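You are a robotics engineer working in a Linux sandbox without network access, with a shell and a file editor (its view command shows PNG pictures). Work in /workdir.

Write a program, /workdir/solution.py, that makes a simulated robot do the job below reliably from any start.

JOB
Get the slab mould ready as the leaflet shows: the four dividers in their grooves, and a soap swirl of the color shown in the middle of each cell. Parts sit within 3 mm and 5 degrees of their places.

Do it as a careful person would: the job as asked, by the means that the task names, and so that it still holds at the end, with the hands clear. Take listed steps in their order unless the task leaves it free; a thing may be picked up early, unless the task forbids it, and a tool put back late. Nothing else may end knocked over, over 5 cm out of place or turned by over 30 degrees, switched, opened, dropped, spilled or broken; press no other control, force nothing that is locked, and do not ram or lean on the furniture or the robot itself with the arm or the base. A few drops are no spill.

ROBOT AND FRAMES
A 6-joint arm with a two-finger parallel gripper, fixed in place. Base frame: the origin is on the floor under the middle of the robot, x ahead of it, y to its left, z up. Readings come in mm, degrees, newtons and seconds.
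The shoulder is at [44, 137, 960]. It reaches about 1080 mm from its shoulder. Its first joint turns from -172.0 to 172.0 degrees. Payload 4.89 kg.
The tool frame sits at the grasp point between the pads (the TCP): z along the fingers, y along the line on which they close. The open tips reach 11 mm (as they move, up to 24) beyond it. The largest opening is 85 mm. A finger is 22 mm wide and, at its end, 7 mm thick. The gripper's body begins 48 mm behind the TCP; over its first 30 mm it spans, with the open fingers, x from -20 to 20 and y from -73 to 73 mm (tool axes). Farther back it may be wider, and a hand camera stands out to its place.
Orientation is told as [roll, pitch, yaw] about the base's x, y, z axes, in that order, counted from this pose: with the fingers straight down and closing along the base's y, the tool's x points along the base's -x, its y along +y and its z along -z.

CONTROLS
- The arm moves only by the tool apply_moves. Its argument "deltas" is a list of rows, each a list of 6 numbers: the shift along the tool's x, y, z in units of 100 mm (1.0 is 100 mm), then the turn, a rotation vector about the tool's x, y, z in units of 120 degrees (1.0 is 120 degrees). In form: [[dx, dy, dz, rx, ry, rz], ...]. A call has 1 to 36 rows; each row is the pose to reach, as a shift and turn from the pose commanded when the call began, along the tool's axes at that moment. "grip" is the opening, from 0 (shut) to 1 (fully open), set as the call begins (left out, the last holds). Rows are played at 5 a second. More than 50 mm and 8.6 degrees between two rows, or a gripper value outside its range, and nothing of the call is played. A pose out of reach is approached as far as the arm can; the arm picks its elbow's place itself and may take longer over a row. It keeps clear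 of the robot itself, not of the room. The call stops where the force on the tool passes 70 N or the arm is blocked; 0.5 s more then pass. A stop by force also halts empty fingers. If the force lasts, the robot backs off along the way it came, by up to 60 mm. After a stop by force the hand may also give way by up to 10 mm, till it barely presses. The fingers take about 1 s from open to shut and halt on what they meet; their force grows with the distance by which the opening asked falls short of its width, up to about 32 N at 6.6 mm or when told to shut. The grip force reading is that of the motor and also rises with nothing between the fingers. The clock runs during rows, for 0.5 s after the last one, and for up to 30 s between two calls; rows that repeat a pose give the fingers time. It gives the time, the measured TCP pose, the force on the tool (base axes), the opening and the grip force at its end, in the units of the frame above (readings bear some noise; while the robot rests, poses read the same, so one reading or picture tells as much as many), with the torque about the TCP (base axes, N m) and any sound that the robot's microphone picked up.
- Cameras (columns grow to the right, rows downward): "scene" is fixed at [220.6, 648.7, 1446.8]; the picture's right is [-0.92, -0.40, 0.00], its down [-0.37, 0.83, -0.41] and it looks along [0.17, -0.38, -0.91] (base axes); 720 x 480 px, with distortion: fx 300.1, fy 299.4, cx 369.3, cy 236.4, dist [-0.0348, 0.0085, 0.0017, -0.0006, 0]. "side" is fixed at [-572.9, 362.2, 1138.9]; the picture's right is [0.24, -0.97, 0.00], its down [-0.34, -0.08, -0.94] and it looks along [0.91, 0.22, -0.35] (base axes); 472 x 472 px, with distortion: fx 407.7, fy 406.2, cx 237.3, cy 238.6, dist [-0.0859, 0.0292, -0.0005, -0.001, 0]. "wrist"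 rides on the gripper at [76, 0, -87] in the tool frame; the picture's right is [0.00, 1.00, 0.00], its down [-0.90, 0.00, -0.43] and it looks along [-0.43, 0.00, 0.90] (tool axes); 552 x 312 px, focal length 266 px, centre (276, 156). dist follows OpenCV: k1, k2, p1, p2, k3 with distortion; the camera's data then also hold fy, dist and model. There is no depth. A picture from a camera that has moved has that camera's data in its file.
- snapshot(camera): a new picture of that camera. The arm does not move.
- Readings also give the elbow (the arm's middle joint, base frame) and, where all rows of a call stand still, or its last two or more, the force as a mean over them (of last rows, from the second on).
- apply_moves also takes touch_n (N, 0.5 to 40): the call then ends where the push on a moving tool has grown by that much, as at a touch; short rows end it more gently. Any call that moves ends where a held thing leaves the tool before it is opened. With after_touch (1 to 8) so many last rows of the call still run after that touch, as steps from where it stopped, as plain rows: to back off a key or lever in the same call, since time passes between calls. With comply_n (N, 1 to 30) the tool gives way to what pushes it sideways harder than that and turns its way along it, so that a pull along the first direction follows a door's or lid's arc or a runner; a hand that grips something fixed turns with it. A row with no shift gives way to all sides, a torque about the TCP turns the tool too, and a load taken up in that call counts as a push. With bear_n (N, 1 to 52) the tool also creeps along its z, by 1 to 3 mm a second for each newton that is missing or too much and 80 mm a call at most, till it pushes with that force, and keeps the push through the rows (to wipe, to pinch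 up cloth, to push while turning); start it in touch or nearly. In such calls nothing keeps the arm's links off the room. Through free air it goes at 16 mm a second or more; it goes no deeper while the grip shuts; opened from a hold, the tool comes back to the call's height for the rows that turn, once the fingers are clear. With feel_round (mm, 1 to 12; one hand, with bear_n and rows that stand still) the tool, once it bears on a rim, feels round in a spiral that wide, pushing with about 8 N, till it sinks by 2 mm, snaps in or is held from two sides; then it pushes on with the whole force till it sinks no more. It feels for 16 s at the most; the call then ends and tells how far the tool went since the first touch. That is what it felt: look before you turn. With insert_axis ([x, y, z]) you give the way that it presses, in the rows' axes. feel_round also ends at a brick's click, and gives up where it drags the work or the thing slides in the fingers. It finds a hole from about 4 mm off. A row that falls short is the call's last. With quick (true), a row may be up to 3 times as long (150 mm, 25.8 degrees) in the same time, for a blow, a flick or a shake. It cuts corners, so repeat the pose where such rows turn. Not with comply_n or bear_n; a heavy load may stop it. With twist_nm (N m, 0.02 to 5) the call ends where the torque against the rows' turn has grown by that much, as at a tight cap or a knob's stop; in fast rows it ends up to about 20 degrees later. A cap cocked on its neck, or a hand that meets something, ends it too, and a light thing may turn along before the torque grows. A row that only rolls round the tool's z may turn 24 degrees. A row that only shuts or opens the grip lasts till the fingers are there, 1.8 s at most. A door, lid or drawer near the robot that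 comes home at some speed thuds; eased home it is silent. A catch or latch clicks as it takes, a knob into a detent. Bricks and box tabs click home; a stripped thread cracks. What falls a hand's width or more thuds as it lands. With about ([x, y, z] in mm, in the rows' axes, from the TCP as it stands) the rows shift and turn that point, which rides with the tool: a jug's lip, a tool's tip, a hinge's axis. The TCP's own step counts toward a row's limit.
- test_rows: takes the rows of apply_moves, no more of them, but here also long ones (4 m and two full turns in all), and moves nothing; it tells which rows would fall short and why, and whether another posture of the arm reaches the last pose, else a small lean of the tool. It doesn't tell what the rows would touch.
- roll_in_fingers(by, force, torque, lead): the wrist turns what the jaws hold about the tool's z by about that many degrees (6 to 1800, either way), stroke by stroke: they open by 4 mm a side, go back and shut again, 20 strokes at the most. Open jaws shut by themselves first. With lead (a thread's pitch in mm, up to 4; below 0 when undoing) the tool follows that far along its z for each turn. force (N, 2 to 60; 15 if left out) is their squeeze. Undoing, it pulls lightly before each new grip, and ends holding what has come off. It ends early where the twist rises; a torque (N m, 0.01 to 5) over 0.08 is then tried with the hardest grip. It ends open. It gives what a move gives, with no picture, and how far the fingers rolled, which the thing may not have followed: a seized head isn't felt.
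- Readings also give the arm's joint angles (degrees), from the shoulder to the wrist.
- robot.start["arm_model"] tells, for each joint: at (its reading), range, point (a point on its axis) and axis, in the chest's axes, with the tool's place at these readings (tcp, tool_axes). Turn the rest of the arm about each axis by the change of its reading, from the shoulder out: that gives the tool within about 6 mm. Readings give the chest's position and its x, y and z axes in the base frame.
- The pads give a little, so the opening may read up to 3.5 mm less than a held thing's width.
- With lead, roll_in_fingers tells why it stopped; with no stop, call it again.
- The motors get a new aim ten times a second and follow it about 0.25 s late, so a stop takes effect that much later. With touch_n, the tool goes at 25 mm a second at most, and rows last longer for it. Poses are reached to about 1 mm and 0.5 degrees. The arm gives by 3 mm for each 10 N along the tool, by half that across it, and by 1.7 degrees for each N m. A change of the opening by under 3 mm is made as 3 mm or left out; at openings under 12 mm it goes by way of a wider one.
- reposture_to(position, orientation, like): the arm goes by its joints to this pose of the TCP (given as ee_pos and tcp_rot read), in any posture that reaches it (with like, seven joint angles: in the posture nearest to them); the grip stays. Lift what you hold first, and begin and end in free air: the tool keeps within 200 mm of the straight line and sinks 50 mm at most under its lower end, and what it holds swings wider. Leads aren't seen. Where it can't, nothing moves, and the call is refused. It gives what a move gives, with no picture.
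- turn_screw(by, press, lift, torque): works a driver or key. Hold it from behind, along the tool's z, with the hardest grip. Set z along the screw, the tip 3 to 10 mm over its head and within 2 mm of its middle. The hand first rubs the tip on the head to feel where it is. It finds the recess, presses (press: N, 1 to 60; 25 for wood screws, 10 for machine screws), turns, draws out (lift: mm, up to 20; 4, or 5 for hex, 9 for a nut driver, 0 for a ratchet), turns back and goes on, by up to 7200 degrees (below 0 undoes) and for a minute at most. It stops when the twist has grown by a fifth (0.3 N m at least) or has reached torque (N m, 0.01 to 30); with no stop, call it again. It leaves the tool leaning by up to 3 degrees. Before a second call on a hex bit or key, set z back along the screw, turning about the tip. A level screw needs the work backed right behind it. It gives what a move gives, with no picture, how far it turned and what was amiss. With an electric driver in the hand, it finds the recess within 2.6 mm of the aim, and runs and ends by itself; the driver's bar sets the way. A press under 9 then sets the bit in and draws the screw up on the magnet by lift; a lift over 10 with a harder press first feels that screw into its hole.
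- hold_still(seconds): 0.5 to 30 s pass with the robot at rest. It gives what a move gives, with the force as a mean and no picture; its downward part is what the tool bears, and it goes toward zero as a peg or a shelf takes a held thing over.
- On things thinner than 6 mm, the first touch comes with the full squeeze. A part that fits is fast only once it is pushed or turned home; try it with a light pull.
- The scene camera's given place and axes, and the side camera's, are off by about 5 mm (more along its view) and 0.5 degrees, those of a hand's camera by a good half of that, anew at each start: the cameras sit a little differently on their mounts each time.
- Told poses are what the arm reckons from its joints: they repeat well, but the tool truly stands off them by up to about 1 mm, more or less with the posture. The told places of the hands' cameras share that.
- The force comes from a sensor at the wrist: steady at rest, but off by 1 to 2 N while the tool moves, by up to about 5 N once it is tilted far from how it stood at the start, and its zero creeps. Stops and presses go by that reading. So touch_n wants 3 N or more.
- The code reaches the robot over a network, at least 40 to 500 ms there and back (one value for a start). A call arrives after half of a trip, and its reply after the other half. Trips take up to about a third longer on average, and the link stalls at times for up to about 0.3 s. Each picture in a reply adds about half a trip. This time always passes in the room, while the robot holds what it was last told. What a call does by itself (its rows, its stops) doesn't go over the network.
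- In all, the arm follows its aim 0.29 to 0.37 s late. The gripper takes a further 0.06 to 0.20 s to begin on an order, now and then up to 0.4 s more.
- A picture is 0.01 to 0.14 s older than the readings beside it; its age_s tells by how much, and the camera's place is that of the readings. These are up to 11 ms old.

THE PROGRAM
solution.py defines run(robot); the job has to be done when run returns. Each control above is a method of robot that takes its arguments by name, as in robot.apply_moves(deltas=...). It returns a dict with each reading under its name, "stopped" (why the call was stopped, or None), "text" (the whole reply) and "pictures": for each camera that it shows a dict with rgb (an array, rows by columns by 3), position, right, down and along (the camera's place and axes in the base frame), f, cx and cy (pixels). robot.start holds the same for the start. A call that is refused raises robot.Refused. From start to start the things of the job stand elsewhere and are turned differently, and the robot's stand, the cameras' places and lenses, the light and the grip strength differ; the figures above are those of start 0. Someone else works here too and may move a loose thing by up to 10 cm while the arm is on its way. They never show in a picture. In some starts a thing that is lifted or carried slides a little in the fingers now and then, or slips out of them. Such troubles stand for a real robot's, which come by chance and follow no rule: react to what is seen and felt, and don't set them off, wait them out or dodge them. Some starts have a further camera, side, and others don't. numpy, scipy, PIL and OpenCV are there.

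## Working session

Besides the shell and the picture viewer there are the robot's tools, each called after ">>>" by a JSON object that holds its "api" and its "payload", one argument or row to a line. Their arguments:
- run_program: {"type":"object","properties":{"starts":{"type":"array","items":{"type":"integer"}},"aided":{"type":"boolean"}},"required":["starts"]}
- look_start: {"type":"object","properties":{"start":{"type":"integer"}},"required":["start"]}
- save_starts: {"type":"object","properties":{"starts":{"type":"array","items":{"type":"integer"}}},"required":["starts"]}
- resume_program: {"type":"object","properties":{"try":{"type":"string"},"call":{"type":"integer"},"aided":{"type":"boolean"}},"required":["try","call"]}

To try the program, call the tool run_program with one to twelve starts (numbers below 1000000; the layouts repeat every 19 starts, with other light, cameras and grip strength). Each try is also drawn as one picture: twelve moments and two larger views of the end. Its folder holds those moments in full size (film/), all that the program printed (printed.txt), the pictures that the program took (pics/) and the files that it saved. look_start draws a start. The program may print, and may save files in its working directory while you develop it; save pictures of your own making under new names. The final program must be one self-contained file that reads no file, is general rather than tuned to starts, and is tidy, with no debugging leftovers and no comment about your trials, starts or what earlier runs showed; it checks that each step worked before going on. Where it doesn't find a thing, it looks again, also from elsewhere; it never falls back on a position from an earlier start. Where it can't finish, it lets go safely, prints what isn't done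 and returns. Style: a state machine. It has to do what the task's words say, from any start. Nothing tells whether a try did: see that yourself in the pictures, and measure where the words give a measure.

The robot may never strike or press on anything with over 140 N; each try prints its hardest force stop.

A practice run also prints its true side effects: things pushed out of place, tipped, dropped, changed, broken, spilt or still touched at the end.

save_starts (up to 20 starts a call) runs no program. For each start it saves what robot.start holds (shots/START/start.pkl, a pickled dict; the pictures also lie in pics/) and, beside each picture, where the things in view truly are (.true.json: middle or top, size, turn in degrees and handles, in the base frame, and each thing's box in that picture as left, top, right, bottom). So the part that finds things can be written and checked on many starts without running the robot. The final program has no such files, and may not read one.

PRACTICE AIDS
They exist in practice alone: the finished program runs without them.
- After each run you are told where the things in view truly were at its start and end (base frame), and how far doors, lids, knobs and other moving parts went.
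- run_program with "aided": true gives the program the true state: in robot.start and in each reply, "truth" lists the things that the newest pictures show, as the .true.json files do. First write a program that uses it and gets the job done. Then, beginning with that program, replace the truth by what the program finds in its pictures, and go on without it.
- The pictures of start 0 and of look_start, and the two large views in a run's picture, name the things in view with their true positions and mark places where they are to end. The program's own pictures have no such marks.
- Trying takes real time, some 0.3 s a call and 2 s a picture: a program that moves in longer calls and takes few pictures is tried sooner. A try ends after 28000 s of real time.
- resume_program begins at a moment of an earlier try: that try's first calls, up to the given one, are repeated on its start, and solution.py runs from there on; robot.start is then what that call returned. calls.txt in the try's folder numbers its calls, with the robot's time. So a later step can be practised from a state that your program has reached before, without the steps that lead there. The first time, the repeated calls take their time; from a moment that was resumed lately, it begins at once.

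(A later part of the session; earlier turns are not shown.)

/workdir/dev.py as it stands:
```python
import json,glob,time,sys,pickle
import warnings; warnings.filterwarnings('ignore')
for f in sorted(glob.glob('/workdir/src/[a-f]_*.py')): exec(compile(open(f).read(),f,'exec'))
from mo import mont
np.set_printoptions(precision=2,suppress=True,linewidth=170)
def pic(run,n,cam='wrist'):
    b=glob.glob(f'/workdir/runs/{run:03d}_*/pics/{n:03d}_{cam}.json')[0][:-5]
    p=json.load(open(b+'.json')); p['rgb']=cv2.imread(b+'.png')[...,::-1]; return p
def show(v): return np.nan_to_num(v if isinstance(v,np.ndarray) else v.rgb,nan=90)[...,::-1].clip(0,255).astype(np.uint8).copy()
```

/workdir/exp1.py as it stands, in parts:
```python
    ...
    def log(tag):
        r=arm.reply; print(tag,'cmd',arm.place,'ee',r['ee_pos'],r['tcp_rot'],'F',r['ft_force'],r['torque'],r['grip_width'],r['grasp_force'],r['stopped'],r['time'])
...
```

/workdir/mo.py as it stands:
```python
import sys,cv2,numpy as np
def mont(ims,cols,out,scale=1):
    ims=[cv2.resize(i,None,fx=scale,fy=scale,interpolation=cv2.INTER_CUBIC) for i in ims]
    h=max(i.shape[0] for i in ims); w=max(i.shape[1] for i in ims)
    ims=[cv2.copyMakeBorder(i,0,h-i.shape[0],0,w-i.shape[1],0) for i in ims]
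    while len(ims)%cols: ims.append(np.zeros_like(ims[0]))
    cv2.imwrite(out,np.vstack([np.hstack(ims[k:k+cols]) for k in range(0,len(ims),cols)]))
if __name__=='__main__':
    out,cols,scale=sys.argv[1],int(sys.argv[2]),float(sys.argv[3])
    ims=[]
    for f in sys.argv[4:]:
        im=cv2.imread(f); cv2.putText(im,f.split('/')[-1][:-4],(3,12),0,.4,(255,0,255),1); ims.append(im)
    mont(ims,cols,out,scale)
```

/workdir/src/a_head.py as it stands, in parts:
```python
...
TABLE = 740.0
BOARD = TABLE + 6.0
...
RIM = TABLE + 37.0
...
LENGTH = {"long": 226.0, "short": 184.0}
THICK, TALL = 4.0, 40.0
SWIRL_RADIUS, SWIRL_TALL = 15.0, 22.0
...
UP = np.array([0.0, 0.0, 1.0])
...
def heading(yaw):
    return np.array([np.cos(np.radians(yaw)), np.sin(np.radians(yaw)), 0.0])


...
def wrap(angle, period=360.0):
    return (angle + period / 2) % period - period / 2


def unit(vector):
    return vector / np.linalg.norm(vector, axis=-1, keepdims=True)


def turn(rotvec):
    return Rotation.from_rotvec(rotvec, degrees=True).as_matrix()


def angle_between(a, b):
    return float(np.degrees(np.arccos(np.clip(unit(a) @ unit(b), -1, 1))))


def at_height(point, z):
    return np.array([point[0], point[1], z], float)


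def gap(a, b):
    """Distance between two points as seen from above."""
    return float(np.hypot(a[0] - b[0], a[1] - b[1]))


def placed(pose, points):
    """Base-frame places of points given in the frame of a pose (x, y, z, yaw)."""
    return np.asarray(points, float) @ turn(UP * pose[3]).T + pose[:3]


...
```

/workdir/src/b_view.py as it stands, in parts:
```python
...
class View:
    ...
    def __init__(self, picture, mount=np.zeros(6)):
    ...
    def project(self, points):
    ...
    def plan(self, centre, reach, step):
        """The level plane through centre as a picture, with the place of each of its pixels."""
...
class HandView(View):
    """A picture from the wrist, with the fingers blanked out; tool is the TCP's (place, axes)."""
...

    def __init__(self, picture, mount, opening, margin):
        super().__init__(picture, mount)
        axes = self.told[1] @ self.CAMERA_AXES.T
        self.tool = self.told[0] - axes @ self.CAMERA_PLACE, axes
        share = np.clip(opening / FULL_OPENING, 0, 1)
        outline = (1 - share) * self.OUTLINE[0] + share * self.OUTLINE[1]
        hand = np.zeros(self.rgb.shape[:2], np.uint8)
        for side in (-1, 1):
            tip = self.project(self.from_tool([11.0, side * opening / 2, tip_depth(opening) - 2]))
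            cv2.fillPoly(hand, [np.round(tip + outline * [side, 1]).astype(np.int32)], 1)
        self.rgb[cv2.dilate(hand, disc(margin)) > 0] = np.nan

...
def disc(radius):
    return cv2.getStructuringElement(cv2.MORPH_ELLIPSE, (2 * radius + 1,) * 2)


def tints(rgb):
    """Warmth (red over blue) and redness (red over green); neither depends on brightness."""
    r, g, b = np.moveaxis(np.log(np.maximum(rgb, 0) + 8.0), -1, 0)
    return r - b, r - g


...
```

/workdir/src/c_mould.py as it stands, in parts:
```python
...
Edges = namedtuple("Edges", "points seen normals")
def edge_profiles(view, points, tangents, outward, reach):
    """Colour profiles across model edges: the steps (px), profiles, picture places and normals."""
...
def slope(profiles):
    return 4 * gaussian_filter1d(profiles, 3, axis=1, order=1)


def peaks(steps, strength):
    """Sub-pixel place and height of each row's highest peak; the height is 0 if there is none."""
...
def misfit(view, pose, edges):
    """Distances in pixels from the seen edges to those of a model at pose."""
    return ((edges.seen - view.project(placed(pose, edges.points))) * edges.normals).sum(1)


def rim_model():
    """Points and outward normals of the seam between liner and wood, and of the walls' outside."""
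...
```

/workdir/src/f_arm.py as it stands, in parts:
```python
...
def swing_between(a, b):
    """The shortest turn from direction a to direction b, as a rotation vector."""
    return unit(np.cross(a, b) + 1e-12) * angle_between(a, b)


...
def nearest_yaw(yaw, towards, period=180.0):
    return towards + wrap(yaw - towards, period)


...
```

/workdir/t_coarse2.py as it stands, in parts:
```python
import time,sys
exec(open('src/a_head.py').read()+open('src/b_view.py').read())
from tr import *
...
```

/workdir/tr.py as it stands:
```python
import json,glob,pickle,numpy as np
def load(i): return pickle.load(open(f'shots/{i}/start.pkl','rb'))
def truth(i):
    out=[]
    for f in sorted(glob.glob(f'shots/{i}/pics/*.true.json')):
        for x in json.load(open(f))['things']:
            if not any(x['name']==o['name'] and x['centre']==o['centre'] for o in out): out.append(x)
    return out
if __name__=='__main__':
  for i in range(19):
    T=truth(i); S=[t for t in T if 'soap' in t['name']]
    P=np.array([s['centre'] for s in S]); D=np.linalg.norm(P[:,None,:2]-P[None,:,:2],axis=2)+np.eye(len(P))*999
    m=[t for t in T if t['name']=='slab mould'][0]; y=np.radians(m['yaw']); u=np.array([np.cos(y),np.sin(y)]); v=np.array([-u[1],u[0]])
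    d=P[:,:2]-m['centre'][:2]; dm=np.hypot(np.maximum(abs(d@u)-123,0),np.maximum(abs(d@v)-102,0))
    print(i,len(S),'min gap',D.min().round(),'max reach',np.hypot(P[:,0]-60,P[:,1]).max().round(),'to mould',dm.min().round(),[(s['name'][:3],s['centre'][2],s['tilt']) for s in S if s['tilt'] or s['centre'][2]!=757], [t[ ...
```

View /workdir/v/a.png

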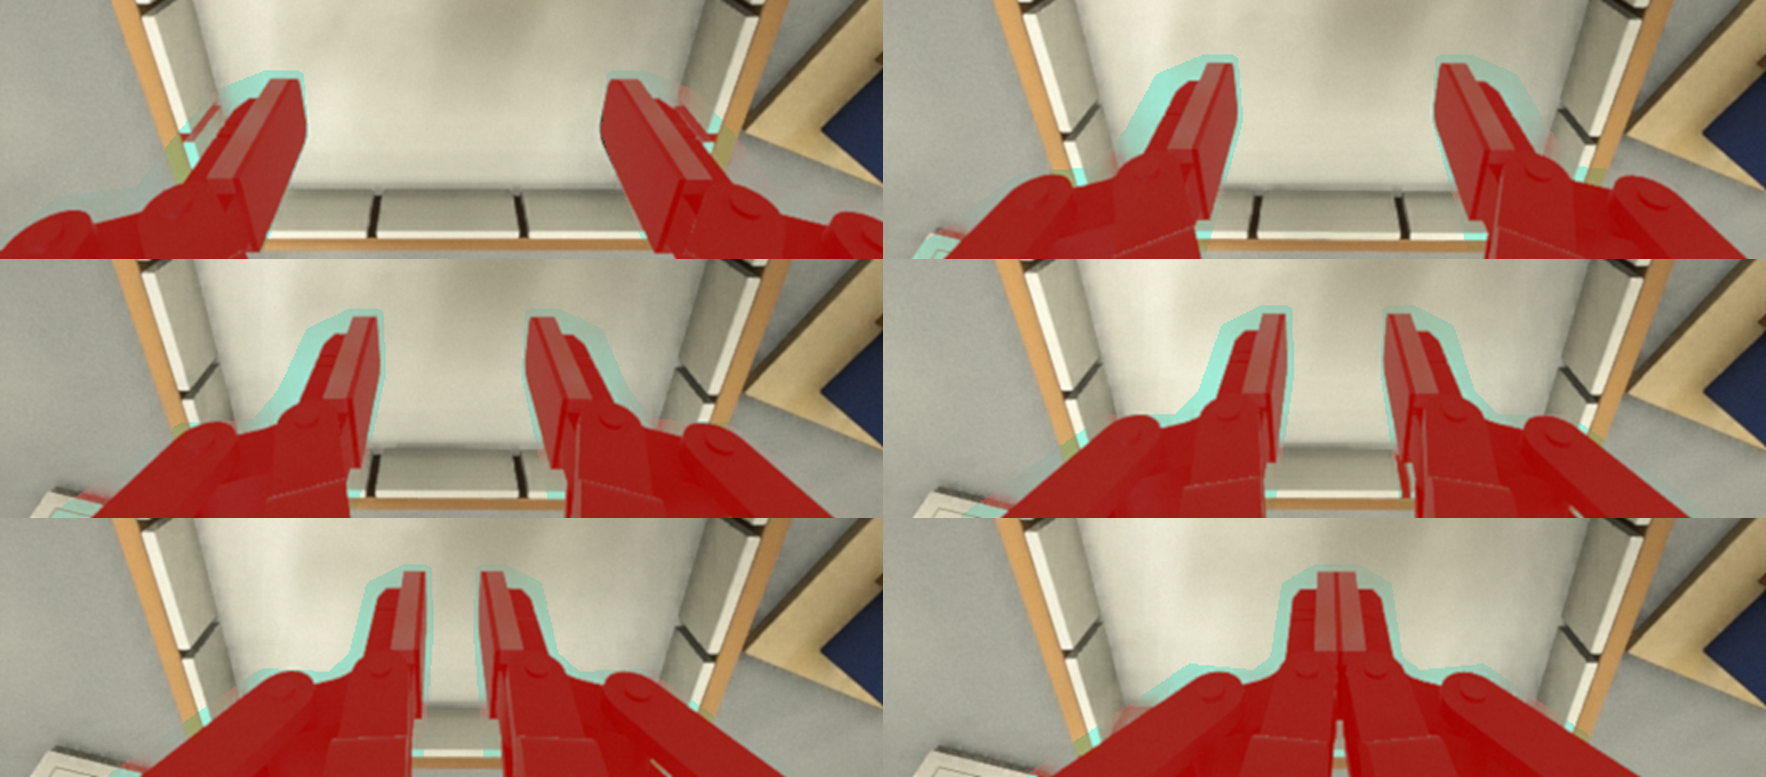

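```bash
cd /workdir; python3 - <<'E'
s=open('src/b_view.py').read()
s=s.replace('''    def __init__(self, picture, mount, opening, margin):
        super().__init__(picture, mount)
''','''    def __init__(self, picture, mount, balance, opening, margin):
        super().__init__(picture, mount)
        self.rgb *= balance
''')
open('src/b_view.py','w').write(s)
s=open('src/c_mould.py').read()
s=s.rstrip()+'''


def colour_balance(view, mould):
    """Channel gains that make the table round the mould come out grey."""
    points, normals, outer = rim_model()
    ring = points[outer] + 25.0 * normals[outer] - UP * (RIM - TABLE)
    colours = view.colours(placed(mould, ring))
    colours = colours[np.abs(tints(colours)[0]) < 0.4]
    grey = np.median(colours / colours.mean(1, keepdims=True), 0)
    return (1 / grey).astype(np.float32)

'''
open('src/c_mould.py','w').write(s)
E
cat > src/d_divider.py <<'E'

# ---------------------------------------------------------------- dividers

def find_dividers(view, kind, centre, reach):
    """Rough poses (middle of the top edge) of the dividers of a kind that stand on a board."""
    image, places = view.plan(at_height(centre, BOARD + TALL / 2), reach, 1.0)
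    warmth = tints(cv2.GaussianBlur(image, (0, 0), 0.7))[0]
    blue = (warmth < -0.25).astype(np.uint8)
    if kind == "long":
        mask = blue
    else:
        wood = (warmth > 0.27).astype(np.uint8)
        mask = cv2.morphologyEx(wood, cv2.MORPH_CLOSE, disc(16))
        mask &= (warmth <= 0.27) & (cv2.dilate(blue, disc(3)) == 0)
    count, labels = cv2.connectedComponents(cv2.dilate(mask, disc(1)))
    found = []
    for label in range(1, count):
        points = places[(labels == label) & (mask > 0)]
        if len(points) < 300:
            continue
        (x, y), sizes, yaw = cv2.minAreaRect(points[:, :2].astype(np.float32))
        yaw += 90 * (sizes[1] > sizes[0])
        if 0.8 < max(sizes) / LENGTH[kind] < 1.3 and min(sizes) < 32:
            found.append(np.array([x, y, BOARD + TALL, wrap(yaw, 180)]))
    return found


def side_edges(view, pose, stations, reach):
    """The two long edges of a divider's top, found as a pair at stations along it."""
    rows = []
    for side in (-1, 1):
        points = np.c_[stations, np.full(len(stations), side * THICK / 2), np.zeros(len(stations))]
        steps, profiles, uv, across = edge_profiles(
            view, placed(pose, points), heading(pose[3]), side * heading(pose[3] + 90), reach)
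        rows.append((points, np.linalg.norm(slope(profiles), axis=2), uv, across))
    pair, _ = peaks(steps, np.sqrt(rows[0][1][:, ::-1] * rows[1][1]))
    edges = []
    for side, (points, strength, uv, across) in zip((-1, 1), rows):
        offset, height = peaks(steps, strength * (np.abs(steps - side * pair[:, None]) < 1.6))
        good = (height > 6.0) & (np.abs(offset - side * pair) < 1.1)
        edges.append((points[good], (uv + offset[:, None] * across)[good], across[good]))
    return Edges(*(np.concatenate(fields) for fields in zip(*edges)))


def fit_top_line(view, pose, stations, reach):
    """Shifts and turns pose so that its top edge lies on the one seen, or gives None."""
    def moved(x):
        return np.r_[pose[:3] + x[0] * heading(pose[3] + 90), pose[3] + x[1]]

    for reach in (reach, 2):
        edges = side_edges(view, pose, stations, reach)
        if len(edges.points) < 0.7 * len(stations):
            return None
        pose = moved(least_squares(lambda x: misfit(view, moved(x[:2]), edges) - x[2], np.zeros(3),
                                   loss="cauchy", f_scale=reach / 8).x)
    return pose if np.median(np.abs(misfit(view, pose, edges))) < 1.2 else None


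def end_contrast(view, pose, stations):
    """How sharply the top strip gives way to its surroundings at each of the stations (0.2 mm)."""
    def strip(across):
        return np.mean([view.colours(placed(pose, np.c_[stations, 0 * stations + y, 0 * stations]))
                        for y in across], 0)

    change = gaussian_filter1d(strip((-1.0, 0.0, 1.0)), 2.5, axis=0, order=1)
    return 5 * np.linalg.norm(np.nan_to_num(change), axis=1)


def fit_divider(view, kind, guess):
    """The exact pose of a standing divider, seen from above one of its ends, or None."""
    half = LENGTH[kind] / 2
    pose = fit_top_line(view, guess, np.arange(16 - half, half - 15, 3.0), 7)
    if pose is None:
        return None
    shifts = np.arange(-30.0, 30.0, 0.2)
    near, far = (end_contrast(view, pose, shifts + end) for end in (-half, half))
    far = cv2.dilate(far[:, None], np.ones((25, 1)))[:, 0]
    best = np.argmax(near * far)
    if min(near[best], far[best]) < 4.0:
        return None
    return np.r_[pose[:3] + shifts[best] * heading(pose[3]), pose[3]]

E
cat > src/e_swirl.py <<'E'

# ---------------------------------------------------------------- swirls

Swirl = namedtuple("Swirl", "colour centre axis")
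SPIRAL_START, SPIRAL_PITCH, SPIRAL_TURNS = 2.0, 4.2, 2.5


def colour_masks(rgb):
    warmth, redness = tints(rgb)
    return {"red": (redness > 0.55) & (warmth - redness < 0.4),
            "yellow": (warmth - redness > 0.62) & (redness > 0.0) & (redness < 0.4),
            "green": redness < -0.25}


def find_swirls(view, centre, reach):
    """Rough places of swirl-sized patches of soap colour, as upright swirls."""
    image, places = view.plan(at_height(centre, BOARD + SWIRL_TALL / 2), reach, 1.0)
    found = []
    for colour, mask in colour_masks(image).items():
        mask = cv2.morphologyEx(mask.astype(np.uint8), cv2.MORPH_CLOSE, disc(5))
        cover = cv2.GaussianBlur(mask.astype(np.float32), (0, 0), 9.0)
        while cover.max() > 0.42:
            row, col = np.unravel_index(cover.argmax(), cover.shape)
            found.append(Swirl(colour, places[row, col], UP))
            cv2.circle(cover, (int(col), int(row)), 30, 0.0, -1)
    return found


def spiral_model():
    """Points on a swirl's top, and how white the spiral makes each."""
    ticks = np.arange(-13.6, 13.7, 0.8)
    points = np.array([(x, y, 0.0) for x in ticks for y in ticks if np.hypot(x, y) < 13.7])
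    t = np.linspace(0, SPIRAL_TURNS, 900)
    line = (SPIRAL_START + SPIRAL_PITCH * t)[:, None] * np.c_[
        np.cos(2 * np.pi * t), np.sin(2 * np.pi * t), 0 * t]
    off = np.linalg.norm(points[:, None] - line, axis=2).min(1)
    return points, np.exp(-off ** 2 / 2)


SPIRAL_POINTS, SPIRAL_WHITE = spiral_model()


def spiral_match(view, top, axis, reach):
    """Best likeness to the spiral in the plane through top: (score, place, face's axes)."""
    face, step = turn(swing_between(UP, axis)), 0.7
    ticks = np.arange(-int((reach + 13) / step), int((reach + 13) / step) + 1) * step
    x, y = np.meshgrid(ticks, ticks)
    places = np.stack([x, y, 0 * x], -1) @ face.T + top
    uv = view.project(places).astype(np.float32)
    white = np.log(cv2.remap(view.rgb[..., 2], uv[..., 0], uv[..., 1], cv2.INTER_LINEAR,
                             borderMode=cv2.BORDER_REPLICATE) + 30)
    white = np.nan_to_num(white - cv2.GaussianBlur(white, (9, 9), 2.5)).astype(np.float32)
    x, y = np.meshgrid(np.arange(-18, 19) * step, np.arange(-18, 19) * step)
    r = np.hypot(x, y)
    window = ((r > 2) & (r < 11.5)).astype(np.float32)
    wave = window * np.exp(1j * (2 * np.pi * (r - SPIRAL_START) / SPIRAL_PITCH - np.arctan2(y, x)))
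    reply = cv2.filter2D(white, -1, wave.real) + 1j * cv2.filter2D(white, -1, wave.imag)
    power = np.maximum(cv2.filter2D(white * white, -1, window), 0) + 1e-4 * window.sum()
    score = np.abs(reply) / np.sqrt(power * window.sum() / 2)
    score[np.linalg.norm(places - top, axis=2) > reach] = 0
    best = np.unravel_index(score.argmax(), score.shape)
    return float(score[best]), places[best], face @ turn(-UP * np.degrees(np.angle(reply[best])))


def fit_spiral(view, top, face, slack):
    """Refines a spiral's pose; its height may change by about slack. Gives likeness, top, axis."""
    model = (SPIRAL_WHITE - SPIRAL_WHITE.mean()) / SPIRAL_WHITE.std()
    ray = unit(top - view.origin)
    frame = turn(swing_between(UP, -ray))

    def posed(x):
        return top + frame @ x[:3], turn(4 * x[3:]) @ face

    def shades(x):
        place, axes = posed(x)
        uv = view.project(SPIRAL_POINTS @ axes.T + place)
        return map_coordinates(view.rgb[..., 2], uv.T[::-1], order=1, cval=np.nan)

    shown = np.isfinite(shades(np.zeros(6)))
    if shown.mean() < 0.6:
        return 0.0, top, face[:, 2]
    ramp = np.linalg.qr(np.c_[SPIRAL_POINTS[shown, :2], np.ones(shown.sum())])[0]

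    def levelled(values):
        values = np.nan_to_num(values[shown] - np.nanmean(values[shown]))
        return unit(values - ramp @ (ramp.T @ values) + 1e-9)

    wanted = levelled(model)
    x = least_squares(lambda x: np.r_[levelled(shades(x)) - wanted, 0.03 * x[2] / slack],
                      np.zeros(6), diff_step=None, x_scale=1.0, max_nfev=30, jac="3-point").x
    place, axes = posed(x)
    return float(levelled(shades(x)) @ wanted), place, axes[:, 2]


def fit_swirl(view, guess, reach, tilts=(0.0,), slack=5.0):
    """The swirl near guess, from the spiral on its top, or None; tilts are tried all round."""
    top = guess.centre + guess.axis * SWIRL_TALL / 2
    tried = [turn(swing_between(UP, guess.axis)) @ turn(tilt * heading(yaw)) @ UP
             for tilt in tilts for yaw in (range(0, 360, 45) if tilt else (0,))]
    matches = sorted((spiral_match(view, top, axis, reach) for axis in tried), key=lambda m: -m[0])
    fits = [fit_spiral(view, place, face, slack) for score, place, face in matches[:3] if score > 0.4]
    fits = [fit for fit in fits if angle_between(fit[2], guess.axis) < max(tilts) + 22]
    if not fits:
        return None
    likeness, top, axis = max(fits, key=lambda fit: fit[0])
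    if likeness < 0.6:
        return None
    paint = SPIRAL_POINTS[SPIRAL_WHITE < 0.3] @ turn(swing_between(UP, axis)).T + top
    print('like',round(likeness,3),[round(m[0],2) for m in matches[:3]],[round(f[0],3) for f in fits])
    return Swirl(soap_colour(view.colours(paint)), top - axis * SWIRL_TALL / 2, axis)


def soap_colour(colours):
    r, g, b = np.nanmean(colours, 0)
    hue = np.degrees(np.arctan2(np.sqrt(3) * (g - b), 2 * r - g - b))
    return "red" if hue < 25 else "yellow" if hue < 80 else "green"

E
python3 - <<'E'
from dev import *
from tr import truth
M=np.array([-3.885,0.277,-0.846,0.199,0.086,-0.141])
v=HandView(pic(4,2),M,1,85,3); B=colour_balance(v,np.array([264.7,641.5,777,13.3])); print(B)
for r,n,o in((3,33,85),(4,33,60),(4,74,60)):
    v=HandView(pic(r,n),M,B,o,3)
    for k in('long','short'):
        t=time.time(); F=find_dividers(v,k,np.array([-28,551,0]),220)
        for f in F:
            f[3]=nearest_yaw(f[3],80); print(n,k,f,fit_divider(v,k,f),round(time.time()-t,2))
T=[t for t in truth(0) if 'soap' in t['name']]
for n in(44,46):
    v=HandView(pic(3,n),M,B,85,3)
    for s in find_swirls(v,np.array([590,620,0]),200):
        tt=min(T,key=lambda t:gap(t['centre'],s.centre)); t=time.time()
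        f=fit_swirl(v,s,15,(0,22))
        print(n,tt['name'],s.colour,s.centre-tt['centre'],f and (f.colour,f.centre-tt['centre'],round(angle_between(f.axis,UP),1)),round(time.time()-t,2))
E
```

```text
[0.96 0.97 1.08]
33 long [ 50.6  552.14 786.    79.27] None 0.02
33 long [ -0.42 561.27 786.    79.4 ] None 0.04
33 short [ 32.57 549.34 786.    79.49] None 0.03
33 short [-52.78 561.7  786.    80.22] [-52.78 555.41 786.    79.51] 0.04
33 short [-102.12  571.03  786.     79.82] [-101.72  566.09  786.     79.58] 0.05
33 long [ -2.1  557.42 786.    79.29] [ -3.55 546.3  786.    79.54] 0.02
74 short [-101.21  571.63  786.     79.42] None 0.03
like 0.972 [0.92, 0.84, 0.81] [0.972, 0.972, 0.966]
44 red soap swirl red [-2.  4.  0.] ('red', array([ 2.96, -1.19, -8.3 ]), 0.9) 0.17
like 0.984 [0.9, 0.89, 0.87] [0.984, 0.984, 0.984]
44 red soap swirl red [6. 4. 0.] ('red', array([ 2.42, -0.68, -7.94]), 11.1) 0.13
like 0.886 [0.83, 0.82, 0.81] [0.885, 0.886, 0.883]
44 yellow soap swirl yellow [ 1. -7.  0.] ('yellow', array([ 1.9 ,  1.4 , -9.81]), 3.1) 0.14
like 0.928 [0.82, 0.66, 0.63] [0.928, 0.927, 0.928]
44 green soap swirl green [-2. -4.  0.] ('green', array([ 0.91,  5.78, -9.54]), 0.5) 0.17
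like 0.979 [0.88, 0.64, 0.62] [0.979, 0.961, 0.96]
46 red soap swirl red [ 3. -2.  0.] ('red', array([ 2.93, -1.46, -4.39]), 0.2) 0.16
like 0.971 [0.93, 0.92, 0.92] [0.969, 0.971, 0.969]
46 red soap swirl red [ 1. -1.  0.] ('red', array([ 0.49, -0.57, -4.63]), 0.5) 0.16
like 0.985 [0.85, 0.75, 0.74] [0.985, 0.985, 0.985]
46 yellow soap swirl yellow [1. 1. 0.] ('yellow', array([ 1.64,  1.56, -4.52]), 0.3) 0.16
like 0.983 [0.96, 0.76, 0.74] [0.983, 0.983, 0.983]
46 yellow soap swirl yellow [0. 1. 0.] ('yellow', array([-0.66,  2.62, -5.05]), 0.9) 0.16
like 0.945 [0.6, 0.53, 0.51] [0.945, 0.783, 0.44]
46 yellow soap swirl yellow [-7. -1.  0.] ('yellow', array([ 2.45, -0.56, -2.2 ]), 1.2) 0.11
like 0.971 [0.88, 0.53, 0.48] [0.971, 0.488, 0.545]
46 green soap swirl green [-6. -4.  0.] ('green', array([ 5.6 ,  3.46, -5.03]), 0.4) 0.15
like 0.98 [0.91, 0.55, 0.52] [0.98, 0.587, 0.594]
46 green soap swirl green [-1. -3.  0.] ('green', array([ 3.86,  4.89, -4.85]), 0.3) 0.15
46 green soap swirl green [19. 13.  0.] None 0.07
```

```bash
cd /workdir; python3 - <<'E'
from dev import *
import dev
from tr import truth
M=np.array([-3.885,0.277,-0.846,0.199,0.086,-0.141]); B=np.array([.96,.97,1.08],np.float32)
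T=[t for t in truth(0) if 'soap' in t['name']]
v=HandView(pic(3,46),M,B,85,3)
def model(r0,p,pts,w=1.):
    t=np.linspace(0,2.5,1500); line=(r0+p*t)[:,None]*np.c_[np.cos(2*np.pi*t),np.sin(2*np.pi*t),0*t]
    return np.exp(-np.linalg.norm(pts[:,None]-line,axis=2).min(1)**2/2/w/w)
for t in T:
    def f(x):
        c=v.colours(placed(np.r_[x[:2],768,x[2]],SPIRAL_POINTS))[:,2]; m=model(x[3],x[4],SPIRAL_POINTS)
        return unit(c-c.mean())-unit(m-m.mean())
    x0=np.r_[t['centre'][:2],t['yaw'],2,4.07]
    if np.isnan(f(x0)).any(): continue
    s=least_squares(f,x0,diff_step=1e-4); print(t['name'],s.x-np.r_[x0[:3],0,0],round(s.cost,3))
ims=[]
for n in(44,46):
    v=HandView(pic(3,n),M,B,85,3); im=v.plan(np.array([590,620,757.]),190,1.)[0]
    m=colour_masks(im); ims+=[show(im),np.dstack([m['yellow']*255,m['green']*255,m['red']*255]).astype(np.uint8)]
for r,n,o in((4,33,60),(4,74,60)):
    v=HandView(pic(r,n),M,B,o,3); im=v.plan(np.array([-28,551,766.]),190,1.)[0]; w=tints(im)[0]
    ims+=[show(im),np.dstack([(w<-.25)*255,w*0,(w>.27)*255]).astype(np.uint8)]
mont(ims,4,'v/a.png',1.2)
E
```

```text
yellow soap swirl [ 0.17 -0.31 -3.43  1.88  4.12] 0.021
yellow soap swirl [-0.09 -0.01 -3.33  1.91  4.09] 0.018
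green soap swirl [ 0.85  0.71 -3.39  1.92  4.08] 0.023
red soap swirl [-0.28 -0.05 -2.51  1.91  4.1 ] 0.035
green soap swirl [ 0.55  0.04 -3.63  1.93  4.07] 0.029
red soap swirl [ 0.44 -0.25 -2.18  1.92  4.1 ] 0.029
```

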